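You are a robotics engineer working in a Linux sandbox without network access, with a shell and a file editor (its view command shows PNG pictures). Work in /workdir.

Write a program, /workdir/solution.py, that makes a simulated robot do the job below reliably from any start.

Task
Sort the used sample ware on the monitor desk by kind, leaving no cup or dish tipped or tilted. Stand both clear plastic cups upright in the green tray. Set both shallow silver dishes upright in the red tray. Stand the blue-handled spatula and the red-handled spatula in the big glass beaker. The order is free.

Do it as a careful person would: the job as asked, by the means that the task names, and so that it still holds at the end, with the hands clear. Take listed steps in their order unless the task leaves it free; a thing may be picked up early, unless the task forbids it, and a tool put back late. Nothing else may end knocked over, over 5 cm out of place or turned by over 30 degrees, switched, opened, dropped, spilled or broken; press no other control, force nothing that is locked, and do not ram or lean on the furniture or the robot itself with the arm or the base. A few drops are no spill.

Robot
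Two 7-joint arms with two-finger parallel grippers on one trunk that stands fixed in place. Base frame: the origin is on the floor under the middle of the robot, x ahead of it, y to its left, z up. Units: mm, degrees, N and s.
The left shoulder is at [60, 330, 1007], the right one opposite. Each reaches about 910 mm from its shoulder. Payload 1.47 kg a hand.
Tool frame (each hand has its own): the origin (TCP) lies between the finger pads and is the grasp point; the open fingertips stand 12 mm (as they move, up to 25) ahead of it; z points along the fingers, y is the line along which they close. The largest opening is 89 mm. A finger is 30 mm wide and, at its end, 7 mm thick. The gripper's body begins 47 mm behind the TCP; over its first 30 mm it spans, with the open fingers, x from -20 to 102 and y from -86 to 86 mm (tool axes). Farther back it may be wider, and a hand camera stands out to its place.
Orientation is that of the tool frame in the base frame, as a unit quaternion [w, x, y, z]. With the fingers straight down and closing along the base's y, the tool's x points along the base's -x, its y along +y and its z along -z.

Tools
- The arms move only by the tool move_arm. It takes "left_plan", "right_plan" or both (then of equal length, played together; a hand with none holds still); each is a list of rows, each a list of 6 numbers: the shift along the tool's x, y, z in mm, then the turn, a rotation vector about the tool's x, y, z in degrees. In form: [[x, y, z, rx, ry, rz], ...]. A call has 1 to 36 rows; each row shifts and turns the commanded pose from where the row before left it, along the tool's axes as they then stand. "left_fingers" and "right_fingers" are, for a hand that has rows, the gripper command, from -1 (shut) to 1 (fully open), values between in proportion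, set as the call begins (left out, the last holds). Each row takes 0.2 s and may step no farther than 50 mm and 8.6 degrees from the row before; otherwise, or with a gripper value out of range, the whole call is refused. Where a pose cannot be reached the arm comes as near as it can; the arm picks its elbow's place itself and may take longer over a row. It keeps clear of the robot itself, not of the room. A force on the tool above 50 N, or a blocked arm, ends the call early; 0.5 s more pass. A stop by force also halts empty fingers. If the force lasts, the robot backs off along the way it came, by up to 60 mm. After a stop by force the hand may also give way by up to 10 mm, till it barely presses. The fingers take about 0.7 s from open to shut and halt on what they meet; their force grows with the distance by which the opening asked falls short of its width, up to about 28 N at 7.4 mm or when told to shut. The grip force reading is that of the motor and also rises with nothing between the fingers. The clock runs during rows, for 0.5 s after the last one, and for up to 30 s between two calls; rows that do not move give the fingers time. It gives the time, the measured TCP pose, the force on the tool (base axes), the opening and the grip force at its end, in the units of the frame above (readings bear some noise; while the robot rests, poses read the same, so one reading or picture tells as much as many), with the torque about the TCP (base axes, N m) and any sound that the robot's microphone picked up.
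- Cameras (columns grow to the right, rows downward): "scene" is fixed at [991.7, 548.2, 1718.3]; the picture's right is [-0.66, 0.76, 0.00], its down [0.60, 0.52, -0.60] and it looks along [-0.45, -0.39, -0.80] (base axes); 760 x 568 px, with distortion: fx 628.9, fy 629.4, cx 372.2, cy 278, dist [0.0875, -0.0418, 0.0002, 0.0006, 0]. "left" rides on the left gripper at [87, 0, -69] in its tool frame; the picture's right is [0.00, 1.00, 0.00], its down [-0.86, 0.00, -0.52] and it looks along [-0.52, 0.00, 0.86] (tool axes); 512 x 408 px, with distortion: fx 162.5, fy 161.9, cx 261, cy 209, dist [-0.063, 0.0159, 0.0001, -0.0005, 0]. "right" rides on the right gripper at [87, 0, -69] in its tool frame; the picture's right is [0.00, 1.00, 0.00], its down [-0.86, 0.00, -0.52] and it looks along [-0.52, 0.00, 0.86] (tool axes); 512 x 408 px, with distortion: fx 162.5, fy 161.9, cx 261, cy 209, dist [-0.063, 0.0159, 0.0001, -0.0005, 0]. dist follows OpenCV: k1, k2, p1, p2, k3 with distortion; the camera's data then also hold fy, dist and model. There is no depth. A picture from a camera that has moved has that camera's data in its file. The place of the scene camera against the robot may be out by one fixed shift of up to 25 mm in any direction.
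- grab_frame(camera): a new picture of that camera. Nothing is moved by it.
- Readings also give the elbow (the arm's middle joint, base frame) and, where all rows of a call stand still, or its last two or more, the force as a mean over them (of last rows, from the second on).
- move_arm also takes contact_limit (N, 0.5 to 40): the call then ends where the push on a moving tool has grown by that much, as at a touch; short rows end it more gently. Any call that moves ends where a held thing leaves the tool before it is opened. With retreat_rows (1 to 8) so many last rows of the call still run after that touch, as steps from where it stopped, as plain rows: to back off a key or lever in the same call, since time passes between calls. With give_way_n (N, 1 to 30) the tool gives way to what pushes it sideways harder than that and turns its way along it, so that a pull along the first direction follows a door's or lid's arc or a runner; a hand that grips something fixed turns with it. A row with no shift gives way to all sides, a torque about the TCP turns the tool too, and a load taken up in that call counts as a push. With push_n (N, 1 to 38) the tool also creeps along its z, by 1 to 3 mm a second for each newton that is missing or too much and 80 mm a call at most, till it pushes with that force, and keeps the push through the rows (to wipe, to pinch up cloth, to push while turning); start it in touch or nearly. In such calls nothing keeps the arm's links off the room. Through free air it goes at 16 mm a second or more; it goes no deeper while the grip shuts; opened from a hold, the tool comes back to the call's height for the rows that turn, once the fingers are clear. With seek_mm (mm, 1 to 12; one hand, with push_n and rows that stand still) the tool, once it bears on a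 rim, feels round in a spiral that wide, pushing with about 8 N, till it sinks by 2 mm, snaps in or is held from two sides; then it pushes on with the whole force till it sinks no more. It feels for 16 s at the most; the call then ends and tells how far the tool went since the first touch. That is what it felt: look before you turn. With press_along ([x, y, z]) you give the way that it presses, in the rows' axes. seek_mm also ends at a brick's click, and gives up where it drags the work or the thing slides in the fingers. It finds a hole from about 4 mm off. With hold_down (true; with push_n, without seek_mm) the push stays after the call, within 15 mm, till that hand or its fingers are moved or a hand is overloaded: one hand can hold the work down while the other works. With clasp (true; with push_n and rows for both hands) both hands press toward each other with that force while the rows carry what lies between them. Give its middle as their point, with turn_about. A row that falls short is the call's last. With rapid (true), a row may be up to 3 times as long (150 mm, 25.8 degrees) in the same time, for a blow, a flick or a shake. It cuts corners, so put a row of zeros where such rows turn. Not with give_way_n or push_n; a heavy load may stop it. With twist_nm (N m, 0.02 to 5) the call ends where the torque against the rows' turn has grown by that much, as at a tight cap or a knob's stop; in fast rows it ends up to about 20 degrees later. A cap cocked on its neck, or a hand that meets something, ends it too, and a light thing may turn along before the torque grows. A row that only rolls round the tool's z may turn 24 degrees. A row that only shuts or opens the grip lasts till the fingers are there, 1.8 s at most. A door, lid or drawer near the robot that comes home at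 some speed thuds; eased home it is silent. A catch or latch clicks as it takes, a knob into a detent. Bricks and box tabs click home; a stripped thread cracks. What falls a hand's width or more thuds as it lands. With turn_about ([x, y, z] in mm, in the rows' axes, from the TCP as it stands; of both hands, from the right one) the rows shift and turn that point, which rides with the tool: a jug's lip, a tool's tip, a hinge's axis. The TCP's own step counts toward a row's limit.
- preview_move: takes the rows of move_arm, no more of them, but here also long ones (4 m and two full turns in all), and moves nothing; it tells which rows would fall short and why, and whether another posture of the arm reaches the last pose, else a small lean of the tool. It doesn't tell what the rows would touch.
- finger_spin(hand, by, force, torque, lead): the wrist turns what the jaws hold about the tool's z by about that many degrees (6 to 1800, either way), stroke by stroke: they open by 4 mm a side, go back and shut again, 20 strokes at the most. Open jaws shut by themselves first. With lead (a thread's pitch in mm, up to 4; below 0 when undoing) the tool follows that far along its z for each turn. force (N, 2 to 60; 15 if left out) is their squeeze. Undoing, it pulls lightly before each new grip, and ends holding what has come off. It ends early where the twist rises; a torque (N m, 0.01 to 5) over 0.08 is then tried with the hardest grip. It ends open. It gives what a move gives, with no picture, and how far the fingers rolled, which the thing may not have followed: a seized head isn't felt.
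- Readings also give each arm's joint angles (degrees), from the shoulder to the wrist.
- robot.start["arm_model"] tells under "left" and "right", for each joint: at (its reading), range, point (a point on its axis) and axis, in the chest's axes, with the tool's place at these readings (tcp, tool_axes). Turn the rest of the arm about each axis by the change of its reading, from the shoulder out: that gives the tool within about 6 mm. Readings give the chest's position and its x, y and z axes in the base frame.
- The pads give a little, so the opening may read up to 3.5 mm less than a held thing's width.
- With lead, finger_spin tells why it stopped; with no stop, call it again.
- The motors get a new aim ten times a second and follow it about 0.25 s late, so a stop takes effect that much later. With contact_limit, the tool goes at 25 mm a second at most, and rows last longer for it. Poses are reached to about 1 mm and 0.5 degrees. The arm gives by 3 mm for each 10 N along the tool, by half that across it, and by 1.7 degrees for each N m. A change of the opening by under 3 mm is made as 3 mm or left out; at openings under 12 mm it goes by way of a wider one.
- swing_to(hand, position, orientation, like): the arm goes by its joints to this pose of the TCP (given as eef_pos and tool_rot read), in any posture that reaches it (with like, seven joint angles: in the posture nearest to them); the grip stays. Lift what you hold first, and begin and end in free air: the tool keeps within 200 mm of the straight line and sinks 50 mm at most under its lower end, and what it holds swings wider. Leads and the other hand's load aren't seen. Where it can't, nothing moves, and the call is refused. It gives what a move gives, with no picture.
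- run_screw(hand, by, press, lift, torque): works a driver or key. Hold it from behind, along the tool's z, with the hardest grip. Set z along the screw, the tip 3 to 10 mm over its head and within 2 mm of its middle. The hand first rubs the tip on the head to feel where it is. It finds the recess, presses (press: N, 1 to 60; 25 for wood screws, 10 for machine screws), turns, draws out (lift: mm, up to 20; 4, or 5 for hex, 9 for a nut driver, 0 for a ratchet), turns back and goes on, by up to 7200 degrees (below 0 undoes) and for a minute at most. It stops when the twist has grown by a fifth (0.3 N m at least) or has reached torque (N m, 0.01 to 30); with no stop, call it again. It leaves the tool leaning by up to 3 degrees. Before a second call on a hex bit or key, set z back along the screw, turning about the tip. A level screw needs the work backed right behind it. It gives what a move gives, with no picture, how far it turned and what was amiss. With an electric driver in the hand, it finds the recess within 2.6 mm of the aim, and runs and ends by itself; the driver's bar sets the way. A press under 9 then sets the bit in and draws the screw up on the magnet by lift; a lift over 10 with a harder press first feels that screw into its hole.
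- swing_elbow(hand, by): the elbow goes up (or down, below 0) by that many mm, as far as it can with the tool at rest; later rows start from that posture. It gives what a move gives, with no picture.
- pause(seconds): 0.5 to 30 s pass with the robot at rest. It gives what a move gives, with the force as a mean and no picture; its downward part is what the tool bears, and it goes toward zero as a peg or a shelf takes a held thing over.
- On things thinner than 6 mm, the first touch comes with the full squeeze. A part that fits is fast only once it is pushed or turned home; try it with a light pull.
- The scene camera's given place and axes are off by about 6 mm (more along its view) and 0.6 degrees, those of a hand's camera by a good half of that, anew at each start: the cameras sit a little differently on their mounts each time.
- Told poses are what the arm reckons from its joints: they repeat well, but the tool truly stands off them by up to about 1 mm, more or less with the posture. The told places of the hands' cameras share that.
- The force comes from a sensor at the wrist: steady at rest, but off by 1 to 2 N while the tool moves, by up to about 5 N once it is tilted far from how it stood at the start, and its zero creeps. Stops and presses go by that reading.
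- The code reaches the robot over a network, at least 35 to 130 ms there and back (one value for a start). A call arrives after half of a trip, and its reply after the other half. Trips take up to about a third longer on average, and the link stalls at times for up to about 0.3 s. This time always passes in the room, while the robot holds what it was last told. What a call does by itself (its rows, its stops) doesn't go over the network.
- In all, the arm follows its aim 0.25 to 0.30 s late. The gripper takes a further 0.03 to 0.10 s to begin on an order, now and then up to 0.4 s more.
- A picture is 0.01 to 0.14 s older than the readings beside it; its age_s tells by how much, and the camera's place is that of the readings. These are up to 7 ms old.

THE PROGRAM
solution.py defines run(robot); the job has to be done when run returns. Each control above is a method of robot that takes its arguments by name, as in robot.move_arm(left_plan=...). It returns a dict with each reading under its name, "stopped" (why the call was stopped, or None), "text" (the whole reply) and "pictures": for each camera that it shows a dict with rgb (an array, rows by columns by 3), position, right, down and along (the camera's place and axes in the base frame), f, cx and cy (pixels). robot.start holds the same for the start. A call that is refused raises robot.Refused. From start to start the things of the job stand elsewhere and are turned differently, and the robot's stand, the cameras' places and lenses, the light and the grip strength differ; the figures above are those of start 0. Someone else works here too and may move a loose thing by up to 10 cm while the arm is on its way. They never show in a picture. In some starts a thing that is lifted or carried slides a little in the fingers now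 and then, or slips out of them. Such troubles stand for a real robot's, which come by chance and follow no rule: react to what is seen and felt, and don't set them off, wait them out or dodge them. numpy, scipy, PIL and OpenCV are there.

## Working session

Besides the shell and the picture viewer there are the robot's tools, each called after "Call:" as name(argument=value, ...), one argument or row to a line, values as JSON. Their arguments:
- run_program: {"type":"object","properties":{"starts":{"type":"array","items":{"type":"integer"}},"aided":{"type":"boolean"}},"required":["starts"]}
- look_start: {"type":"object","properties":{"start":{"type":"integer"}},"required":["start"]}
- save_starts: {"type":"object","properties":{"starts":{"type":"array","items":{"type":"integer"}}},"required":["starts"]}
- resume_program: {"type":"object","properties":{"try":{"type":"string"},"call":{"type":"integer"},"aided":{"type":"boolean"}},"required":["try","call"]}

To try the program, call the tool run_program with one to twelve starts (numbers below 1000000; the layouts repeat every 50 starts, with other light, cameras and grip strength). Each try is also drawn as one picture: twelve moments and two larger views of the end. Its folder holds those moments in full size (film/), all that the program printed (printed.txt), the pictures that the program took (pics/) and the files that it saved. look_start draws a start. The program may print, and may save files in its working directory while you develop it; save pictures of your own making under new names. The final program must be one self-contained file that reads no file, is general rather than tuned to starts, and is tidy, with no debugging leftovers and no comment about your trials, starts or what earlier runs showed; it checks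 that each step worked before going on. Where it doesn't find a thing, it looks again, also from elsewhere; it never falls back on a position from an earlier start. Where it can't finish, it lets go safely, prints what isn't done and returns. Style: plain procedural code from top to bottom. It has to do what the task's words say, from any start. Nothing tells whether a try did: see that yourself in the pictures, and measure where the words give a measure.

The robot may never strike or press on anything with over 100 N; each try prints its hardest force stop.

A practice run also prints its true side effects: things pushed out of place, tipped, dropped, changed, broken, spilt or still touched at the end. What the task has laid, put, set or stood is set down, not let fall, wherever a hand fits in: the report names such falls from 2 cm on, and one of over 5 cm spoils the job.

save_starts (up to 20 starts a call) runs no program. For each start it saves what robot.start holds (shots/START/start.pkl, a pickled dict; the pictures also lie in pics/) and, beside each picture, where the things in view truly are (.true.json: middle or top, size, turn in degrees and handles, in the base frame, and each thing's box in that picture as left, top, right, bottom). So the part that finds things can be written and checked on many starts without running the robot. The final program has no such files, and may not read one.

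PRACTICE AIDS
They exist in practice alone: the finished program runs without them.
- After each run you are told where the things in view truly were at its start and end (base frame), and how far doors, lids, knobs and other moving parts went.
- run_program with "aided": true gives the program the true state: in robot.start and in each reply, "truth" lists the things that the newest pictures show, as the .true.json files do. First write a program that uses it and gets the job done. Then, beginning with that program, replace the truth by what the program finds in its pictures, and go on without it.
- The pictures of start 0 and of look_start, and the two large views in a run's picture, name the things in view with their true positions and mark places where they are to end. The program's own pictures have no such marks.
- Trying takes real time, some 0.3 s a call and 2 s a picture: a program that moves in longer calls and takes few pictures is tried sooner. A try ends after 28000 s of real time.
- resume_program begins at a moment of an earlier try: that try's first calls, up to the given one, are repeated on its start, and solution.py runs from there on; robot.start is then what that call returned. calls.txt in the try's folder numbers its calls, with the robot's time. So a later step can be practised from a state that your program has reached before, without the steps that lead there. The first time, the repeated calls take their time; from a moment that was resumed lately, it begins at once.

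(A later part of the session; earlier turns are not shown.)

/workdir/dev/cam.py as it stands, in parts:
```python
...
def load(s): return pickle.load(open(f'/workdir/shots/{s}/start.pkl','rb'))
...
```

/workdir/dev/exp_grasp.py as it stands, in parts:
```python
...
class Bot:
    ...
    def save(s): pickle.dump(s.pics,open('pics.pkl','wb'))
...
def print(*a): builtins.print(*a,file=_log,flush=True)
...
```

```bash
cd /workdir; cat dev/src/p3_plan.py
```

```text
# ---------------------------------------------------------------- room for the hand and what it holds

def fingertip(gap):
    """How far the fingertips stand ahead of the TCP."""
    return 25 - 13 * ((gap - 15) / 74) ** 2


def hand_spheres(gap):
    """The hand as spheres (x, y, z, radius) in the tool frame."""
    half, tip = gap / 2, fingertip(gap)
    side = [(x, half + radius, tip - back, radius)
            for back, radius in ((3.5, 3.5), (14, 5.5), (27, 7), (42, 8))
            for x in (radius - 15, 0, 15 - radius)]
    side += [(0, half + 16, tip - 62, 17), (0, 46 + half / 2, -70, 19), (0, 26, -74, 29), (0, 16, -112, 41)]
    middle = [(0, 0, -160, 52), (0, 0, -220, 56), (0, 0, -275, 56), (-36, 0, -100, 25), (85, 0, -85, 27), (55, 0, -108, 25)]
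    return np.array(side + [(x, -y, z, radius) for x, y, z, radius in side] + middle)


def skin_points(kind):
    """Points on the surface of a round thing."""
    rings = []
    for z0, z1, r0, r1 in CONES[kind]:
        angles = np.linspace(0, 2 * np.pi, 3 + int(r1 / 3), endpoint=False)
        for share in np.linspace(0, 1, 2 + int((z1 - z0) / 25)):
            radius = r0 + share * (r1 - r0)
            rings += [(radius * np.cos(a), radius * np.sin(a), z0 + share * (z1 - z0)) for a in angles]
    return np.array(rings)


def beyond(*excess):
    """Distance from a solid, given how far a point lies outside it along each of its directions."""
    return np.sqrt(sum(np.maximum(e, 0) ** 2 for e in excess)) + np.minimum(np.maximum.reduce(excess), 0)


def distance_to(thing, points):
    """Distance of points from a thing. Trays and the beaker count as walls, the rest as solids."""
    x, y, z = (inv(thing.pose)[:3, :3] @ (points.reshape(-1, 3) - thing.pose[:3, 3]).T).astype(np.float32)
    if thing.kind == "tray":
        wall = np.abs(np.maximum(np.abs(x) - TRAY_HALF[0], np.abs(y) - TRAY_HALF[1])) - 1.5
        return beyond(wall, z - TRAY_HEIGHT).reshape(points.shape[:-1])
    distances = []
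    for z0, z1, r0, r1 in CONES[thing.kind]:
        wall = np.sqrt(x * x + y * y) - r0 - (r1 - r0) * np.clip((z - z0) / (z1 - z0), 0, 1)
        wall = np.abs(wall + 1) - 1 if thing.kind == "beaker" else wall - 1
        distances.append(beyond(wall, np.maximum(z0 - z, z - z1)))
    return np.minimum.reduce(distances).reshape(points.shape[:-1])


def free_space(cell, points, ignored):
    """Distance of points from the furniture and from all things but the ignored one."""
    room = np.moveaxis(points - cell.room, -1, 0).astype(np.float32)
    distances = [beyond(*[np.maximum(a - p, p - b) for p, a, b in zip(room, low.tolist(), high.tolist())])
                 for low, high in FURNITURE]
    distances += [distance_to(thing, points) for thing in cell.things
                  if thing is not ignored and thing.pose is not None]
    return np.minimum.reduce(distances)


def clearance(cell, hand, joints, gap, ignored):
    """Least free space round the arm and its hand."""
    tools, points, axes = forward(cell.arms[hand], joints)
    spheres = hand_spheres(gap)
    forearm = points[:, 4:5] + axes[:, 4:5] * SIDE[hand] * np.array([[0], [70], [140], [210], [280]])
    wrist = points[:, 5:6] + axes[:, 5:6] * np.array([[-65], [65]])
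    centres = np.concatenate([carried(tools, spheres[:, :3]), forearm, wrist, points[:, 3:4]], 1)
    radii = np.r_[spheres[:, 3], np.full(8, 62)]
    over_desk = (centres[..., 2] - radii - DESK)[:, radii > 10].min(1)
    return np.minimum((free_space(cell, centres, ignored) - radii).min(1), over_desk)


def penalty(margin, scale):
    """A cost that grows as a margin shrinks and is infinite where none is left."""
    return np.where(margin > 0, np.exp(-np.abs(margin) / scale), np.inf)


def follow(cell, hand, joints, paths, gap, thing, grasp=None):
    """Joint angles at the end of each path of tool poses, and its cost. With a grasp, the thing is held."""
    arm = cell.arms[hand]
    costs = []
    for tools in np.swapaxes(paths, 0, 1):
        joints, miss = solve(arm, tools, joints, 4)
        play = np.minimum(joints - arm.limits[0], arm.limits[1] - joints).min(1)
        play = np.minimum.reduce([play, joints[:, 3] - 30, 150 - joints[:, 5]])
        cost = np.where(miss < 2, 4 * penalty(play - 6, 12), np.inf)
        cost += 8 * penalty(clearance(cell, hand, joints, gap, thing) - 0.5, 10)
        if grasp is not None:
            skin = carried(tools @ inv(grasp), skin_points(thing.kind))
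            cost += 4 * penalty(free_space(cell, skin, thing).min(1), 10)
        costs.append(cost)
    return joints, np.max(costs, 0) + np.mean(costs, 0)


# ---------------------------------------------------------------- choosing grasps, places and routes

def grasps(thing):
    """Tool poses in the thing's frame, as one array for each manner of holding it."""
    spins = turn(Z, np.arange(0, 360, 15))
    height = CONES[thing.kind][-1][1]
    if thing.kind == "dish":
        pinch = shift([0, 40, 6.5]) @ turn(X, -20) @ DOWN @ along(Z, -24.5)
        return [spins @ pinch, spins @ pinch @ turn(Z, 180)]
    if lean_of(thing.pose) < 60:
        return [spins @ facing_down([0, 0, height - 12], 0, tilt) for tilt in (10, 25, 40)]
    axis, foot = thing.pose[:3, 2], thing.pose[:3, 3]
    heading = np.degrees(np.arctan2(axis[1], axis[0]))
    manners = []
    for about, slant in ((180, 30), (180, 45), (0, -20), (180, 15), (0, 0), (180, 0), (0, 20), (180, -20)):
        tips = foot + axis * (height - 28)
        tips[2] = floor_under(thing) + 2 + 15 * np.sin(np.radians(abs(slant)))
        tool = facing_down(tips, heading + about, slant) @ along(Z, -fingertip(GAPS[thing.kind][2]))
        manners.append((inv(thing.pose) @ tool)[None])
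    return manners


def floor_under(thing):
    """Height of the surface that a thing rests on."""
    return carried(thing.pose, skin_points(thing.kind))[:, 2].min().clip(DESK)


def home_spots(cell, thing):
    """Spots in the thing's tray or beaker that leave room for its fellow."""
    home = thing.home
    if home.kind == "beaker":
        return carried(home.pose, grid([-8, 0, 8], [-8, 0, 8], [FLOOR["beaker"]]))
    radius = CONES[thing.kind][-1][3] + 1
    local = grid(np.arange(-70, 71), np.arange(-40, 41), [FLOOR["tray"]])
    spots = carried(home.pose, local)
    margin = free_space(cell, spots + 14 * Z, thing) - radius
    if not any(other.home is home and other is not thing and is_home(other) for other in cell.things):
        margin = np.minimum(margin, 2 * (norm(local[:, :2], axis=1) - radius))
    return spots[best_apart(spots, margin - max(1.0, 0.4 * margin.max()), 25, 6)]


def desk_spots(cell, thing):
    """Free spots on the desk that both arms reach."""
    spots = grid(cell.room[0] + DESK_EDGE + np.arange(80, 250, 10), np.arange(-150, 151, 10), [DESK])
    margin = np.minimum(free_space(cell, spots + 10 * Z, thing), 110) - 55
    return spots[best_apart(spots, margin - 0.15 * np.abs(spots[:, 1] - 50 * np.sign(thing.home.pose[1, 3])), 50, 6)]


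def plan_carry(cell, hand, joints, thing, grasp, to_home):
    """Cheapest way to take the held thing home or to a free spot: cost, route and set-down pose."""
    arm = cell.arms[hand]
    spots = home_spots(cell, thing) if to_home else desk_spots(cell, thing)
    if len(spots) == 0:
        return None
    start = forward(arm, joints[None])[0][0] @ inv(grasp)
    foot, lean, entry = start[:3, 3], 0.0, DESK
    if thing.kind == "spatula":
        lean, entry = (SPATULA_LEAN, DESK + 115) if to_home else (90.0, DESK)
        spots = spots + (0 if to_home else 6) * Z
    hinge = np.cross(Z, start[:3, 2]) + 1e-6 * X

    def attitude(spin, share):
        righted = turn(hinge / norm(hinge), share * (lean - lean_of(start)))
        return turn(Z, share * spin) @ righted @ shift(-foot) @ start

    spin = np.tile(np.arange(-270, 271, 15.0), len(spots))
    rank = np.repeat(np.arange(len(spots)), len(spin) // len(spots))
    goals = spots[rank] - attitude(spin, 1.0)[:, :3, 2] * [1, 1, 0] * (45 if to_home else 75)
    ends = shift(goals) @ attitude(spin, 1.0) @ grasp
    rise = along(Z, np.linspace(0, max(entry - DESK, CARRY_HEIGHTS[0]), 6))
    down = posture(arm, ends)
    cost = follow(cell, hand, down, rise @ ends[:, None], GAPS[thing.kind][3], thing, grasp)[1]
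    cost += follow(cell, hand, down, withdrawal(ends), GAPS[thing.kind][4], thing)[1]
    wrist_turn = down[:, 6] - joints[6] + joints[0] - down[:, 0]
    cost += np.abs(spin) / 120 + np.where(np.abs(wrist_turn - arm.side * spin) < 150, 0, np.inf)
    cost += rank * (0.15 if thing.kind != "spatula" else 0)
    for fellow in cell.things:
        if to_home and fellow.home is thing.home and fellow is not thing and fellow.pose is not None:
            way_in = norm(spots - fellow.pose[:3, 3], axis=1)[rank]
            cost += (way_in.max() - way_in) / 50
    best = [i for i in np.argsort(cost)[:6] if np.isfinite(cost[i])]
    if not best:
        return None

    ways = np.array([(i, height, *bow) for i in best for height in CARRY_HEIGHTS for bow in BOWS])
    index, height, bow, late = ways[:, 0].astype(int), ways[:, 1:2], ways[:, 2:3], ways[:, 3:]
    share = np.r_[0, np.linspace(0, 1, 15)]
    line = (goals[index] - foot)[:, None] * [1, 1, 0]
    across = np.cross(Z, line) / (norm(line, axis=2, keepdims=True) + 30)
    feet = foot + share[:, None] * line + (bow * np.sin(np.pi * share ** late))[..., None] * across
    climb = np.clip((1 - share) * norm(line, axis=2) - 70, 0, None)
    feet[..., 2] = np.maximum(DESK + height, entry - climb)
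    feet[:, 0, 2] = (feet[:, 1, 2] + foot[2]) / 2
    routes = shift(feet) @ attitude(spin[index, None], share) @ grasp
    lifted = solve(arm, routes[:, 0], np.tile(joints, (len(routes), 1)), 4)[0]
    paths = np.concatenate([routes[:, 1:], ends[index, None]], 1)
    total = cost[index] + follow(cell, hand, lifted, paths, GAPS[thing.kind][3], thing, grasp)[1]
    off_desk = np.clip(cell.room[0] + DESK_EDGE + 60 - feet[..., 0], 0, None).mean(1)
    total += (height[:, 0] - CARRY_HEIGHTS[0]) / (5 if "cup" in thing.kind else 20)
    total += np.abs(bow[:, 0]) / 200 + off_desk / 5
    way = total.argmin()
    if not np.isfinite(total[way]):
        return None
    return SimpleNamespace(cost=total[way], route=routes[way, 1:], end=ends[index[way]],
                           spot=spots[rank[index[way]]])


def withdrawal(tools):
    """Paths that back away along the fingers."""
    return tools[:, None] @ along(Z, [0, -15, -35, -70, -HOVER])


def plan_pick(cell, thing, to_home):
    """Cheapest hand and grasp from which the thing can also be carried on."""
    plans = []
    for hand, arm in cell.arms.items():
        for order, manner in enumerate(grasps(thing)):
            tools = thing.pose @ manner
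            joints = posture(arm, tools)
            hover, cost = follow(cell, hand, joints, withdrawal(tools), GAPS[thing.kind][0], thing)
            cost += np.abs(joints[:, 6]) / 120 + 0.3 * order + thing.tries * cell.random.random(len(cost))
            for i in np.argsort(cost)[:2]:
                carry = np.isfinite(cost[i]) and plan_carry(cell, hand, joints[i], thing, manner[i], to_home)
                if carry:
                    plans.append(SimpleNamespace(cost=cost[i] + carry.cost, thing=thing, hand=hand,
                                                 grasp=manner[i], hover=hover[i], to_home=to_home))
    return min(plans, key=lambda plan: plan.cost, default=None)


def next_plan(cell):
    """The first easy transfer that is left to do, or else the least hard. Spatulas rather go last."""
    plans = []
    for thing in cell.things:
        if thing.home is None or thing.pose is None or thing.home.pose is None:
            continue
        if thing.tries < MOST_TRIES and not is_home(thing):
            plan = plan_pick(cell, thing, True) or plan_pick(cell, thing, False)
            if plan is not None:
                plans.append((plan.cost + 15 * (not plan.to_home) + 10 * (thing.kind == "spatula"), plan))
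                if plan.to_home and plan.cost < 10:
                    break
    return min(plans, key=lambda entry: entry[0], default=(0, None))[1]


def is_home(thing):
    """Whether the thing, as last seen, stands where and as it should."""
    if thing.pose is None or thing.home.pose is None:
        return False
    x, y, z = (inv(thing.home.pose) @ thing.pose)[:3, 3]
    if thing.kind == "spatula":
        return np.hypot(x, y) < CONES["beaker"][0][3] and lean_of(thing.pose) < 50
    inside = (np.abs([x, y]) < TRAY_HALF - CONES[thing.kind][0][2]).all()
    return inside and z < FLOOR["tray"] + 4 and lean_of(thing.pose) < 4
```

```bash
cd /workdir; cat dev/src/p4_act.py; cat dev/src/hooks.py
```

```text
# ---------------------------------------------------------------- moving

def tool_pose(cell, hand):
    """The hand's measured pose."""
    pose = shift(cell.reading[hand + "_eef_pos"])
    pose[:3, :3] = Rotation.from_quat(np.roll(cell.reading[hand + "_tool_rot"], -1)).as_matrix()
    return pose


def joints_of(cell, hand):
    """The arm's measured joint angles."""
    return np.array(cell.reading[hand + "_joint angles"], float)


def apart(pose, other):
    """How far two poses differ, with a degree counted as a millimetre."""
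    return norm((pose - other)[:3] * [40, 40, 40, 1])


def move(cell, hand, poses, step=22.0, **options):
    """Go in straight lines through the poses. True if the hand arrived without being stopped."""
    rows, here = [], tool_pose(cell, hand)
    for pose in poses:
        change = inv(here) @ pose
        spin = Rotation.from_matrix(change[:3, :3]).as_rotvec(degrees=True)
        count = int(max(norm(change[:3, 3]) / step, norm(spin) / 7)) + 1
        for back in turn(spin, -np.arange(count) / count):
            rows.append((np.r_[back[:3, :3] @ change[:3, 3], spin] / count).tolist())
        here = pose
    for first in range(0, len(rows), 36):
        cell.reading = cell.robot.move_arm(**{hand + "_plan": rows[first:first + 36]}, **options)
        if cell.reading["stopped"]:
            return False
    return apart(tool_pose(cell, hand), here) < 5


def grip(cell, hand, gap):
    """Ask for a finger gap and wait for the fingers."""
    cell.reading = cell.robot.move_arm(**{hand + "_plan": [[0.0] * 6] * 3, hand + "_fingers": gap / 44.5 - 1})


def holds(cell, hand, thing):
    """Whether the fingers stand as they do on this thing."""
    return GAPS[thing.kind][2] < cell.reading[hand + "_finger_gap"] < GAPS[thing.kind][3]


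def back_off(cell, hand, distance=HOVER):
    """Draw the hand back along its fingers."""
    move(cell, hand, [tool_pose(cell, hand) @ along(Z, -distance)])


def travel(cell, hand, goal):
    """Swing the empty hand to a posture, by the first way that leaves enough room."""
    arm, start = cell.arms[hand], joints_of(cell, hand)
    gap = cell.reading[hand + "_finger_gap"]
    if np.abs(goal - start).max() < 3:
        return True
    ways = [[goal]]
    for lift in (10, 20, 35):
        raised = lift * (np.arange(7) == 1)
        ways += [[start - raised, goal - raised, goal], [start - raised, arm.rest, goal - raised, goal]]
    rooms = []
    for way in ways:
        path = np.concatenate([np.linspace(a, b, 16) for a, b in zip([start] + way, way)])
        room = clearance(cell, hand, path, gap, None)
        rooms.append(min(room.min() - min(room[0], room[-1], 50) + 3, 0))
    if max(rooms) < -35:
        return False
    way = ways[int(np.argmax(rooms))]
    for a, b in zip([start] + way, way):
        for joints in np.linspace(a, b, 2 + int(np.abs(b - a)[:6].max() / 45))[1:]:
            tool = forward(arm, joints[None])[0][0]
            try:
                cell.reading = cell.robot.swing_to(
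                    hand=hand, position=tool[:3, 3].tolist(), like=joints.tolist(),
                    orientation=np.roll(Rotation.from_matrix(tool[:3, :3]).as_quat(), 1).tolist())
            except cell.robot.Refused:
                return False
            if cell.reading["stopped"]:
                return False
    return True


def bring(cell, hand, goal):
    """Swing one hand to a posture, with the other arm out of the way."""
    other = "right" if hand == "left" else "left"
    return travel(cell, other, cell.arms[other].rest) and travel(cell, hand, goal)


# ---------------------------------------------------------------- taking and putting

def take(cell, plan):
    """Come in on the thing, correcting the aim by sight, and close the fingers on it."""
    hand, thing, planned = plan.hand, plan.thing, plan.thing.pose
    opening, squeeze = GAPS[thing.kind][:2]
    if not bring(cell, hand, plan.hover):
        return False
    grip(cell, hand, opening)
    for back in (HOVER, 45, 0):
        aim = thing.pose
        tool = aim @ plan.grasp @ along(Z, -back)
        if back > 0:
            move(cell, hand, [tool])
        else:
            move(cell, hand, [tool @ along(Z, -42)])
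            move(cell, hand, [tool], step=5, contact_limit=4)
        look(cell, hand)
        if thing.in_doubt or apart(thing.pose, planned) > 15 or apart(tool_pose(cell, hand), tool) > 4:
            back_off(cell, hand, HOVER - back)
            return False
    if apart(thing.pose, aim) < 7:
        grip(cell, hand, squeeze)
        if holds(cell, hand, thing):
            thing.grasp = inv(aim) @ tool_pose(cell, hand)
            return True
        grip(cell, hand, opening)
    back_off(cell, hand)
    thing.in_doubt, thing.views = True, []
    look(cell, hand)
    return False


def carry(cell, hand, thing, to_home):
    """Take the held thing over its place, looking on the way. Gives its set-down pose, or None."""
    plan = plan_carry(cell, hand, joints_of(cell, hand), thing, thing.grasp, to_home)
    if plan is None:
        return None
    end = plan.end @ inv(thing.grasp)
    others = [(other, other.pose) for other in cell.things if other is not thing and other.pose is not None]
    grasp = thing.grasp
    far = norm((plan.route - plan.route[-1])[:, :3, 3], axis=1) > 110
    for leg in (plan.route[far], plan.route[~far]):
        if len(leg) == 0:
            continue
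        if not move(cell, hand, leg) or not holds(cell, hand, thing):
            return None
        look(cell, hand, thing)
        if thing.grasp is not grasp or any(apart(other.pose, pose) > 12 for other, pose in others):
            return None
        if to_home and thing.home.in_doubt:
            return None
    if to_home:
        spots = home_spots(cell, thing)
        offsets = spots - plan.spot
        if len(spots) == 0 or norm(offsets, axis=1).min() > 15:
            return None
        end = shift(offsets[norm(offsets, axis=1).argmin()]) @ end
    return end


def set_down(cell, hand, thing, end):
    """Lower the held thing till it touches. True if it touched where the floor should be."""
    tool = end @ thing.grasp
    above = along(Z, tool_pose(cell, hand)[2, 3] - tool[2, 3]) @ tool
    if not move(cell, hand, [above]):
        return False
    for _ in range(2):
        move(cell, hand, [along(Z, -6) @ tool], step=4, contact_limit=2.5)
        if not holds(cell, hand, thing):
            return False
        if tool_pose(cell, hand)[2, 3] - tool[2, 3] < (7 if thing.kind == "dish" else 13):
            return True
    move(cell, hand, [above])
    return False


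def put(cell, plan):
    """Lift the thing, carry it to its place, let go of it there and see how it stands."""
    hand, thing, placed = plan.hand, plan.thing, None
    move(cell, hand, [along(Z, CARRY_HEIGHTS[0]) @ tool_pose(cell, hand)])
    for attempt in range(7):
        if placed is None and holds(cell, hand, thing):
            look(cell, hand, thing)
            end = carry(cell, hand, thing, plan.to_home and attempt < 4 and not thing.home.in_doubt)
            if end is not None and set_down(cell, hand, thing, end):
                placed = end
    if placed is None and holds(cell, hand, thing):
        move(cell, hand, [along(Z, -200) @ tool_pose(cell, hand)], step=4, contact_limit=3)
    thing.pose, thing.in_doubt, thing.views = placed, True, []
    grip(cell, hand, GAPS[thing.kind][4])
    back_off(cell, hand)
    look(cell, hand)


def run(robot):
    """Sort the ware, then park the arms and say what is not done."""
    cell = SimpleNamespace(robot=robot, reading=robot.start, room=np.zeros(3), things=[],
                           arms={hand: read_arm(robot.start, hand) for hand in SIDE},
                           mounts={hand: np.eye(4) for hand in SIDE}, random=np.random.default_rng(1))
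    for arm in cell.arms.values():
        arm.rest = posture(arm, facing_down([340, 520 * arm.side, 1150], 0, 0)[None])[0]
    for name, kind, colour, home in THINGS:
        home = next((thing for thing in cell.things if thing.name == home), None)
        cell.things.append(SimpleNamespace(name=name, kind=kind, colour=colour, home=home, pose=None,
                                           in_doubt=False, views=[], grasp=None, tries=0))

    survey(cell)
    plan = next_plan(cell)
    while plan is not None:
        plan.thing.tries += 1
        if take(cell, plan):
            put(cell, plan)
        plan = None if any(thing.in_doubt for thing in cell.things) else next_plan(cell)
        if plan is None:
            survey(cell)
            plan = next_plan(cell)

    for hand, arm in cell.arms.items():
        travel(cell, hand, arm.rest)
    undone = [thing.name for thing in cell.things if thing.home is not None and not is_home(thing)]
    print("Not done: " + ", ".join(undone) if undone else "All the ware is sorted.")

# ======== development hooks ========
import builtins as _b, pickle as _pk, time as _time, types as _ty, traceback as _tb, sys as _sys
_log=open('log.txt','w');_depth=[0]
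np.set_printoptions(suppress=True,precision=1,linewidth=220)
def LOG(*a): _b.print(' '*_depth[0]+' '.join(str(x) for x in a),file=_log,flush=True)
_SH={'sample cup':'cup','tall sample cup':'tall','mixing beaker':'beaker','weighing dish':'dish','lab spatula':'spat','passed tray':'green','rejected tray':'red'}
class _Rob:
    def __init__(s,r): s.r=r;s.start=r.start;s.Refused=r.Refused;s.last_truth=r.start.get('truth',[]);s.pics=[];s.n=0;s.known=[];s.rep=r.start;s.tr()
    def tr(s):
        out=[]
        for t in s.last_truth:
            if t['name'] in _SH and 'centre' in t and 'size' in t:
                k=(_SH[t['name']],*t['centre'],t['yaw'],t['tilt'])
                if not any(k[0]==o[0] and max(abs(a-b) for a,b in zip(k[1:4],o[1:4]))<1.5 and abs(k[5]-o[5])<1.5 for o in s.known): out.append('%s(%d,%d,%d y%d t%d)'%k);s.known.append(k)
        return ' '.join(out)
    def __getattr__(s,name):
        def call(**kw):
            s.n+=1
            try: rep=getattr(s.r,name)(**kw)
            except s.Refused as e: LOG('#%d'%s.n,name,'REFUSED',str(e)[:150]);raise
            if 'truth' in rep: s.last_truth=rep['truth']
            if name=='grab_frame':
                c=kw['camera'];s.pics.append(dict(cam=c,n=s.n,pic=rep['pictures'][c],truth=rep.get('truth'),rep={k:v for k,v in s.rep.items() if k not in('truth','pictures','text','arm_model')},tag=_TAG[0]));LOG('#%d'%s.n,'pic',len(s.pics)-1,c,s.tr())
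            else:
                s.rep=rep;h=kw.get('hand') or ('left' if 'left_plan' in kw else 'right')
                snd=[l[:90] for l in rep['text'].split('\n') if 'sound' in l or 'heard' in l or 'short' in l]
                LOG('#%d'%s.n,'t%.0f'%rep['time_s'],name[:4],h[0],np.round(rep[h+'_eef_pos']).astype(int).tolist(),np.round(rep[h+'_joint angles']).astype(int).tolist() if name=='swing_to' or len(kw.get(h+'_plan',[]))>10 else '','gap',rep[h+'_finger_gap'],('STOP '+rep['stopped'][15:][:70]+' F%s'%rep[h+'_contact_force']) if rep['stopped'] else '',*snd,s.tr())
            return rep
        return call
_TAG=[''];_CUR=[None]
def _wrap(name,show):
    f=globals()[name]
    def g(*a,**k):
        nm=' '.join(x.name if hasattr(x,'name') else x.thing.name if hasattr(x,'thing') else str(x) for x in a if hasattr(x,'name') or hasattr(x,'thing') or isinstance(x,(str,bool)));t0=_time.process_time()
        if not name.startswith('plan'): LOG('>',name,nm);_TAG[0]=name+' '+nm
        if name=='take': _CUR[0]=a[1].thing
        _depth[0]+=1
        try: r=f(*a,**k)
        finally: _depth[0]-=1
        o=show(r,*a)
        if o is not None: LOG('<',name,nm,o,'(%.0fs)'%(_time.process_time()-t0))
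        return r
    globals()[name]=g
_wrap('plan_pick',lambda r,c,t,h:'None' if r is None else f'{r.hand} cost {r.cost:.1f} z {(t.pose@r.grasp)[:3,2]*100} x {(t.pose@r.grasp)[:3,0]*100}')
_wrap('take',lambda r,*a:r);_wrap('put',lambda r,c,p:f'home={is_home(p.thing)} doubt={p.thing.in_doubt}');_wrap('carry',lambda r,*a:'None' if r is None else r[:3,3]);_wrap('set_down',lambda r,*a:r)
_wrap('survey',lambda r,c,*a:' '.join(f'{t.name}:{None if t.pose is None else _note(c,t,t.views)}' for t in c.things)+f' room {c.room}')
def _note(c,t,views):
    p=middle(t,t.pose);s=f'({p[0]:.0f},{p[1]:.0f},{p[2]:.0f} l{lean_of(t.pose):.0f}) r{score(views,t,t.pose[None])[0]:.2f}'
    L=poses_from_truth(_M,c.robot.last_truth)[0].get(t.name if t.kind=='tray' else t.kind,[])
    if L: s+=' e%.0f'%min(norm(middle(t,q)-p) for q in L)
    return s
_track=track
def track(cell,view,t):
    p,n,d=t.pose,len(t.views),t.in_doubt;_track(cell,view,t);a=apart(p,t.pose)
    if t.in_doubt or d or a>4 or (t is _CUR[0] and t.views and t.views[-1] is view): LOG('   ~',t.name,'DOUBT' if t.in_doubt else '','MOVED %.0f'%a if a>4 else '',_note(cell,t,[view]))
_th=track_held
def track_held(view,t,tool):
    g=t.grasp;_th(view,t,tool)
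    if g is not t.grasp: LOG('   ~ SLID',t.name,'%.0f'%apart(g,t.grasp),'lean %.0f'%lean_of(t.pose))
_M=_ty.SimpleNamespace(**globals())
_run=run
def run(robot):
    r=_Rob(robot)
    try: _run(r)
    except Exception: LOG(_tb.format_exc());raise
    finally:
        LOG('cpu %.0f'%_time.process_time());_pk.dump(dict(pics=r.pics,start={k:v for k,v in r.start.items() if k!='pictures'}),open('pics.pkl','wb'))
```

```bash
cd /workdir; ls runs | tail -20; ls runs/011_start22 runs/011_start22/film; head -c 7000 runs/011_start22/log.txt
```

```text
010_start2
010_start3
010_start4
010_start5
010_start6
010_start7
010_start8
010_start9
011_start13
011_start14
011_start15
011_start16
011_start17
011_start18
011_start19
011_start20
011_start21
011_start22
011_start23
011_start24
runs/011_start22:
calls.txt
film
film.png
log.txt
pics
pics.pkl
printed.txt
solution.py

runs/011_start22/film:
00_0s.png
01_24s.png
02_67s.png
03_91s.png
04_119s.png
05_155s.png
06_187s.png
07_242s.png
08_306s.png
09_383s.png
10_458s.png
11_552s.png
> survey 
 #1 t2 swin r [422, -328, 1172] [7, -19, -5, 102, -1, 97, -88] gap 88.8  red(607,-372,796 y163 t0)
 #2 t4 swin r [399, -423, 1162] [-11, -22, -4, 106, -1, 95, -64] gap 88.8 STOP hand): the arm was blocked (upper arm on something outside); the comma F[0.7, 0.8, -0.5] 
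 #3 pic 0 left 
 #4 t5 swin r [339, -520, 1150] [-33, -25, -1, 111, 0, 94, -34] gap 88.8  
 #5 t9 swin l [476, 255, 1132] [36, -13, -19, 104, -11, 86, -32] gap 88.8  green(614,423,796 y136 t0)
 #6 t12 swin l [600, 330, 1000] [1, 12, -1, 96, 0, 71, 80] gap 88.8  
 #7 pic 1 left 
 #8 t16 swin l [560, 170, 1000] [6, 5, 9, 107, 8, 62, -58] gap 88.8  
 #9 pic 2 left 
 #10 t18 swin l [480, 40, 1020] [34, -10, 3, 127, -11, 39, 23] gap 88.8  
 #11 pic 3 left 
 #12 t21 swin l [500, 338, 1082] [0, -17, 1, 119, -5, 66, -5] gap 88.8  
 #13 t22 swin l [340, 520, 1149] [-32, -25, -1, 111, 0, 93, -34] gap 88.8  
 #14 t24 swin r [424, -486, 1081] [-24, -26, -2, 126, 5, 68, -28] gap 88.8  
 #15 t25 swin r [470, -440, 1020] [-16, -27, -2, 142, 10, 41, -24] gap 88.8  
 #16 pic 4 right 
 #17 t27 swin r [542, -391, 1023] [-9, -7, 0, 119, 5, 56, 28] gap 88.8  
 #18 t29 swin r [600, -330, 1000] [-4, 13, 4, 96, -1, 72, 81] gap 88.8  
 #19 pic 5 right 
 #20 t33 swin r [560, -170, 1000] [6, 5, 9, 107, 8, 62, -59] gap 88.8  
 #21 pic 6 right 
 #22 t35 swin r [480, -40, 1020] [31, -10, 5, 128, -10, 39, 23] gap 88.8  
 #23 pic 7 right 
< survey  green tray:(614,422,785 l0) r0.94 e1 red tray:(607,-374,785 l0) r0.97 e2 beaker:(712,171,831 l0) r0.67 e1 tall cup:(544,-52,828 l0) r0.76 e1 short cup:(561,26,821 l0) r0.78 e1 first dish:(486,237,792 l0) r0.71 e2 second dish:(660,-181,792 l0) r0.55 e1 red spatula:(568,-124,791 l90) r0.79 e1 blue spatula:(477,104,791 l90) r0.78 e2 room [-52. -48.   0.] (25s)
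< plan_pick tall cup True left cost 3.2 z [ -0.  -17.4 -98.5] x [ -0.  -98.5  17.4] (7s)
> take tall cup
 #24 t67 swin r [500, -338, 1084] [-1, -17, 2, 119, -5, 66, -6] gap 88.8  
 #25 t68 swin r [339, -520, 1151] [-33, -25, -1, 111, 0, 94, -34] gap 88.8  
 #26 t70 swin l [544, 308, 1080] [-1, -1, 1, 100, 4, 78, -46] gap 88.8  
 #27 t72 swin l [544, -32, 967] [34, 22, 0, 90, 9, 63, -60] gap 88.8  
 #28 t74 move l [545, -33, 966]  gap 70.0  
 #29 t75 move l [544, -32, 966]  gap 70.0  
 #30 pic 8 left 
    ~ tall cup   (544,-52,828 l0) r0.74 e1
 #31 t77 move l [545, -44, 904]  gap 70.0  
 #32 pic 9 left 
    ~ tall cup   (544,-52,828 l0) r0.66 e1
 #33 t78 move l [544, -45, 898]  gap 70.0  
 #34 t81 move l [544, -52, 858]  gap 70.0  
 #35 pic 10 left 
    ~ tall cup   (544,-52,828 l0) r0.53 e1
 #36 t83 move l [544, -52, 858]  gap 37.2  
< take tall cup True (2s)
> put tall cup
 #37 t84 move l [544, -52, 895]  gap 37.2  tall(544,-51,865 y29 t0)
 #38 pic 11 left 
 > carry left tall cup True
  #39 t91 move l [547, 350, 895] [8, 9, -14, 118, 15, 55, -106] gap 37.2  tall(547,350,864 y29 t0)
  #40 pic 12 left 
  #41 t93 move l [592, 455, 897]  gap 37.2  tall(592,456,866 y29 t0)
  #42 pic 13 left 
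 < carry left tall cup True [591.6 455.  788. ] (2s)
 > set_down left tall cup
  #43 t94 move l [591, 454, 897]  gap 37.2  tall(591,454,866 y29 t0)
  #44 t97 move l [591, 454, 861] [0, 24, -20, 104, 21, 58, -120] gap 37.2 STOP 11 (left hand): the force on the tool changed by as much as was asked; F[0.4, 0.1, -0.2] tall(591,455,831 y29 t0)
 < set_down left tall cup True (0s)
 #45 t99 move l [591, 454, 861]  gap 60.4  
 #46 t101 move l [591, 474, 970]  gap 60.4  
 #47 pic 14 left 
    ~ tall cup   (593,455,830 l0) r0.50 e1
< put tall cup home=True doubt=False (2s)
< plan_pick short cup True left cost 3.2 z [ 12.3 -12.3 -98.5] x [ 69.6 -69.6  17.4] (8s)
> take short cup
 #48 t112 swin l [547, 39, 953] [32, 12, -2, 107, 4, 51, -17] gap 60.4  
 #49 t113 move l [548, 39, 954]  gap 78.4  
 #50 t114 move l [547, 39, 953]  gap 78.4  
 #51 pic 15 left 
    ~ short cup   (561,26,821 l0) r0.77 e2
 #52 t116 move l [555, 32, 890]  gap 78.4  
 #53 pic 16 left 
    ~ short cup   (561,26,821 l0) r0.61 e2
 #54 t117 move l [556, 31, 886]  gap 78.4  
 #55 t119 move l [560, 26, 845]  gap 78.4  
 #56 pic 17 left 
    ~ short cup   (561,26,821 l0) r0.40 e1
 #57 t122 move l [561, 26, 845]  gap 43.6  
< take short cup True (2s)
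> put short cup
 #58 t123 move l [560, 27, 882]  gap 43.6  cup(561,27,858 y-47 t0)
 #59 pic 18 left 
 > carry left short cup True
  #60 t128 move l [611, 261, 884] [9, 17, -4, 111, 13, 46, -58] gap 43.6  cup(612,261,860 y-56 t0)
  #61 pic 19 left 
  #62 t132 move l [636, 391, 884]  gap 43.6  cup(637,392,859 y-62 t1)
  #63 pic 20 left 
 < carry left short cup True [636.5 391.3 788. ] (2s)
 > set_down left short cup
  #64 t133 move l [636, 391, 884]  gap 43.6  
  #65 t136 move l [636, 391, 848] [-4, 26, -6, 103, 16, 48, -79] gap 43.6 STOP 11 (left hand): the force on the tool changed by as much as was asked; F[0.1, 0.1, -0.4] cup(637,391,824 y-62 t0)
 < set_down left short cup True (0s)
 #66 t137 move l [637, 391, 849]  gap 67.6  
 #67 t139 move l [628, 408, 956]  gap 67.6  
 #68 pic 21 left 
    ~ short cup  MOVED 15 (637,391,824 l0) r0.65 e0
< put short cup home=True doubt=False (2s)
< plan_pick first dish True right cost 8.1 z [ 33.   -8.9 -94. ] x [25.9 96.6  0. ] (4s)
> take first dish
 #69 t146 swin l [340, 520, 1150] [-32, -24, -1, 110, 0, 94, -34] gap 67.6  
 #70 t148 swin r [528, -364, 1114] [-3, -2, 2, 96, -7, 86, -23] gap 88.8  
 #71 t150 swin r [582, -60, 1035] [32, 21, 0, 80, -15, 78, -12] gap 88.8  
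 #72 t152 swin r [405, 258, 918] [65, 43, 1, 65, -22, 70, -2] gap 88.8  
 #73 t155 move r [403, 259, 918]  gap 21.6  
 #74 t156 move r [403, 258, 918]  gap 21.6  
 #75 pic 22 right 
    ~ first dish   (486,236,792 l0) r0.54 e2
 #76 t157 move r [425, 253, 857]  gap 21.6  
 #77 pic 23 right 
    ~ first dish   (486,236,792 l0) r0.47 e2
 #78 t158 move r [426, 252, 854]  gap 21.6  
 #79 t161 move r [440, 250, 814]  gap 21.6  
 #80 pic 24 right 
    ~ first dish   (486,236,792 l0) r0.38 e2
 #81 t163 move r [439, 249, 814]  gap 6.8  dish(485,238,793 y-94 t0)
< take first dish True (1s)
> put first dish
 #82 t164 move r [439, 249, 852]  gap 6.8  dish(485,238,831 y-94 t0)
 #83 pic 25 right 
 > carry right first dish True
  #84 t168 move r [488, 70, 851] [50, 25, -2, 107, -26, 43, -4] gap 0.0 STOP 14 (right hand): the held thing left the tool; the commanded pose is n F[0.1, 0.0, -0.5] dish(527,102,801 y-107 t13)
 < carry right first dish True None (1s)
 #85 t170 move r [488, 70, 852]  gap 14.8  
 #86 t171 move r [451, 82, 954]  gap 14.8  
 #87 pic 26 right 
< put first dish home=False doubt=True (2s)
> survey 
 #88 t174 swin r [526, -297, 1068] [10, -5, 0, 107, -12, 75, -20] gap 14.8  
 #89 t176 swin r [338, -519, 1151] [-33, -25, -1, 110, 0, 94, -34] gap 14.8  
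 #90 t178 swin l [424, 485, 1080] [-24, -26, -2, 126, 4, 68, -28] gap 67.6  
 #91 t180 swin l [470, 440, 1020] [-16, -27, -2, 142, 10, 41, -24] gap 67.6  
 #92 pic 27 left 
 #93 t182 swin l [543, 391, 1022] [-9, -7, 0, 119, 5, 57, 28] gap 67.6  
 #94 t184 swin l [600, 330, 1000] [-4, 13, 4, 
```

```bash
cd /workdir; python - <<'E'
import pickle,numpy as np
s=pickle.load(open('shots/22/start.pkl','rb'))
print(s.keys())
for h in ('left','right'):
    print(h,s[h+'_joint angles'],s[h+'_eef_pos'],s[h+'_elbow'])
    print(s['arm_model'][h])
E
cat shots/22/pics/*scene.true.json | head -c 5000
```

```text
dict_keys(['stopped', 'text', 'time_s', 'left_eef_pos', 'left_tool_rot', 'left_contact_force', 'left_torque', 'left_finger_gap', 'left_gripper_force', 'left_joint angles', 'left_elbow', 'right_eef_pos', 'right_tool_rot', 'right_contact_force', 'right_torque', 'right_finger_gap', 'right_gripper_force', 'right_joint angles', 'right_elbow', 'chest position', 'chest axes', 'pictures', 'arm_model'])
left [71.8, -39.1, -36.9, 112.0, -22.7, 100.1, -142.6] [379.1, 265.0, 1144.8] [43.0, 484.0, 1260.9]
{'at': [71.85, -39.1, -36.93, 112.04, -22.69, 100.14, -142.64], 'range': [[-175.0, 175.0], [-116.0, 118.0], [-175.0, 175.0], [-3.0, 181.0], [-175.0, 175.0], [-95.0, 178.0], [-175.0, 175.0]], 'point': [[60.0, 330.0, 0.0], [60.0, 330.0, 0.0], [2.4, 505.6, 227.4], [42.6, 484.5, 253.9], [318.5, 311.1, 384.5], [318.5, 311.1, 384.5], [379.0, 265.0, 287.5]], 'axis': [[0.0, 0.0, -1.0], [0.9502, 0.3116, 0.0], [0.1965, -0.5993, -0.7761], [0.6143, 0.6921, -0.3789], [-0.7821, 0.5978, -0.176], [0.6072, 0.7946, 0.0009], [-0.0005, -0.0008, 1.0]], 'slides': [False, False, False, False, False, False, False], 'tcp': [379.0, 265.1, 137.7], 'tool_axes': [[-1.0, 0.0003, -0.0005], [0.0003, 1.0, 0.0008], [0.0005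, 0.0008, -1.0]]}
right [47.3, -13.2, -9.9, 93.5, -2.4, 99.6, -142.7] [376.0, -108.4, 1190.4] [55.1, -348.0, 1303.9]
{'at': [47.3, -13.22, -9.89, 93.48, -2.35, 99.6, -142.74], 'range': [[-175.0, 175.0], [-116.0, 118.0], [-175.0, 175.0], [-3.0, 181.0], [-175.0, 175.0], [-95.0, 178.0], [-175.0, 175.0]], 'point': [[60.0, -330.0, 0.0], [60.0, -330.0, 0.0], [14.6, -379.2, 285.2], [55.3, -348.4, 297.1], [315.7, -153.9, 430.2], [315.7, -153.9, 430.2], [376.2, -108.1, 333.1]], 'axis': [[0.0, 0.0, 1.0], [-0.7349, 0.6781, 0.0], [-0.1551, -0.1681, 0.9735], [-0.6106, 0.7909, 0.0393], [0.7846, 0.5975, 0.1657], [-0.6057, 0.7957, -0.0012], [-0.0002, -0.0016, -1.0]], 'slides': [False, False, False, False, False, False, False], 'tcp': [376.1, -108.3, 183.3], 'tool_axes': [[-1.0, -0.0004, 0.0002], [-0.0004, 1.0, -0.0016], [-0.0002, -0.0016, -1.0]]}
{"time_s": 0.0, "things": [{"name": "tall sample cup", "centre": [545.0, -51.0, 828.0], "size": [40.0, 38.0, 85.0], "yaw": 29.0, "tilt": 0, "foot_top_z": [785.0, 870.0], "box": [360, 261, 379, 297]}, {"name": "passed tray", "top": [614.0, 423.0, 788.0], "size": [184.0, 124.0], "yaw": 136.0}, {"name": "sample cup", "centre": [562.0, 27.0, 821.0], "size": [48.0, 46.0, 72.0], "yaw": -47.0, "tilt": 0, "foot_top_z": [785.0, 857.0], "box": [383, 242, 404, 276]}, {"name": "weighing dish", "centre": [487.0, 238.0, 793.0], "size": [90.0, 86.0, 15.0], "yaw": -93.0, "tilt": 0, "foot_top_z": [785.0, 800.0], "box": [386, 185, 420, 212]}, {"name": "rejected tray", "top": [607.0, -372.0, 788.0], "size": [184.0, 124.0], "yaw": 163.0}, {"name": "weighing dish", "centre": [660.0, -180.0, 793.0], "size": [90.0, 86.0, 15.0], "yaw": -90.0, "tilt": 0, "foot_top_z": [785.0, 800.0], "box": [368, 336, 412, 377]}, {"name": "lab spatula", "centre": [520.0, 110.0, 791.0],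 "size": [150.0, 14.0, 12.0], "yaw": 6.0, "tilt": 0, "foot_top_z": [785.0, 797.0], "box": [363, 226, 422, 250]}, {"name": "mixing beaker", "centre": [713.0, 171.0, 831.0], "size": [74.0, 70.0, 92.0], "yaw": -3.0, "tilt": 0, "foot_top_z": [785.0, 877.0], "box": [462, 213, 499, 260]}, {"name": "lab spatula", "centre": [527.0, -133.0, 791.0], "size": [150.0, 14.0, 12.0], "yaw": -166.0, "tilt": 0, "foot_top_z": [785.0, 797.0], "box": [312, 306, 379, 324]}]}
```

View /workdir/runs/011_start22/film.png

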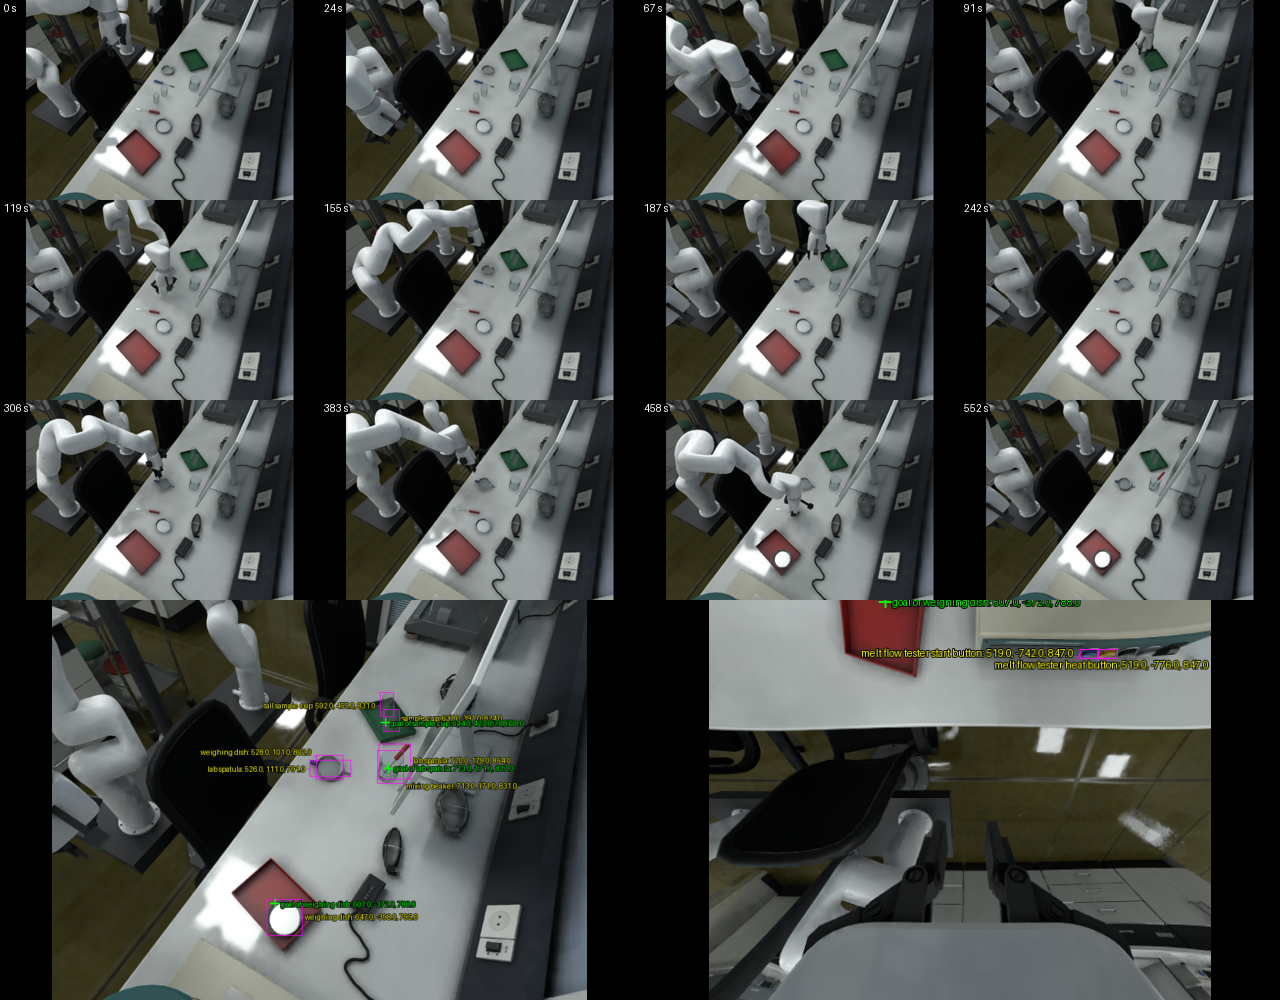

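```bash
cd /workdir; grep -n "blocked" runs/0*/log.txt | cut -c1-230; ls runs/011_start22/pics | head; sed -n 1,12p runs/011_start22/calls.txt | cut -c1-400
```

```text
runs/011_start22/log.txt:3: #2 t4 swin r [399, -423, 1162] [-11, -22, -4, 106, -1, 95, -64] gap 88.8 STOP hand): the arm was blocked (upper arm on something outside); the comma F[0.7, 0.8, -0.5] 
runs/011_start22/log.txt:365:  #253 t476 move r [716, 173, 926] [26, 59, 12, 78, -15, -27, 1] gap 14.0 STOP 28 (right hand): the arm was blocked (upper arm on something outside); F[0.0, 0.4, -0.6] spat(723,180,874 y-137 t75)
runs/011_start24/log.txt:4: #3 t4 swin r [380, -442, 1162] [-10, -24, -6, 108, -2, 96, -58] gap 88.8 STOP hand): the arm was blocked (upper arm on something outside); the comma F[-0.4, -0.2, 0.2] 
runs/011_start24/log.txt:6: #5 t6 swin r [377, -449, 1161] [-12, -24, -6, 108, -2, 96, -55] gap 88.8 STOP hand): the arm was blocked (upper arm on something outside); the comma F[0.1, -0.1, -0.1] 
runs/011_start24/log.txt:337:  #219 t504 move r [561, 162, 880] [-7, 54, 55, 97, 42, 22, -107] gap 37.7 STOP 10 (right hand): the arm was blocked (upper arm on something outside); F[0.6, 0.6, -0.5] tall(561,164,863 y-144 t25)
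runs/011_start24/log.txt:342:  #221 t506 move r [561, 163, 882] [-7, 54, 56, 97, 43, 22, -108] gap 37.7 STOP 3 (right hand): the arm was blocked (upper arm on something outside);  F[0.7, 0.4, -0.4] tall(562,165,865 y-144 t25)
runs/011_start24/log.txt:346:  #223 t508 move r [561, 162, 882] [-7, 54, 56, 97, 43, 22, -108] gap 37.7 STOP 3 (right hand): the arm was blocked (upper arm on something outside);  F[0.6, 0.5, -0.4] 
runs/011_start24/log.txt:350:  #225 t511 move r [563, 162, 882]  gap 37.7 STOP 2 (right hand): the arm was blocked (upper arm on something outside);  F[0.5, 0.4, -0.4] tall(564,164,866 y-144 t25)
runs/011_start24/log.txt:354:  #227 t513 move r [563, 162, 882]  gap 37.7 STOP 2 (right hand): the arm was blocked (upper arm on something outside);  F[0.3, 0.5, -0.4] 
runs/011_start24/log.txt:358:  #229 t516 move r [564, 161, 882]  gap 37.7 STOP 2 (right hand): the arm was blocked (upper arm on something outside);  F[0.5, 0.4, -0.4] tall(565,162,865 y-144 t26)
runs/011_start24/log.txt:360: #230 t516 move r [565, 160, 882] [-7, 54, 56, 97, 42, 21, -109] gap 37.7 STOP 3 (right hand): the arm was blocked (upper arm on something outside);  F[0.6, 0.5, -0.3] 
000_left.json
000_left.png
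000_right.json
000_right.png
000_scene.json
000_scene.png
003_left.json
003_left.png
009_left.json
009_left.png
1 2.0 s swing_to
2 3.5 s swing_to
3 3.5 s grab_frame
4 5.2 s swing_to
5 9.0 s swing_to
6 12.0 s swing_to
7 12.0 s grab_frame
8 15.8 s swing_to
9 15.8 s grab_frame
10 18.4 s swing_to
11 18.4 s grab_frame
12 20.9 s swing_to
```

```bash
cd /workdir; python - <<'E'
from PIL import Image
import glob
fs=['shots/22/pics/'+f for f in sorted(__import__('os').listdir('shots/22/pics'))]
print(fs)
a=Image.open([f for f in fs if f.endswith('scene.png')][0]).convert('RGB')
b=Image.open('runs/011_start22/film/11_552s.png').convert('RGB')
c=Image.open('runs/011_start22/film/09_383s.png').convert('RGB')
print(a.size,b.size)
import numpy as np
def g(x): return Image.fromarray((255*(np.asarray(x)/255.)**0.5).astype('uint8'))
W=Image.new('RGB',(1500,900))
for i,x in enumerate((a,b,c)):
    x=x.resize((760,568))
    W.paste(g(x.crop((0,50,300,500)).resize((500,750),Image.LANCZOS)),(i*500,0))
W.crop((0,0,1500,750)).save('/tmp/z.png')
E
cat runs/011_start22/printed.txt | tail -5
```

```text
['shots/22/pics/000_left.json', 'shots/22/pics/000_left.png', 'shots/22/pics/000_left.true.json', 'shots/22/pics/000_right.json', 'shots/22/pics/000_right.png', 'shots/22/pics/000_right.true.json', 'shots/22/pics/000_scene.json', 'shots/22/pics/000_scene.png', 'shots/22/pics/000_scene.true.json']
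(760, 568) (640, 400)
Not done: first dish, blue spatula
```

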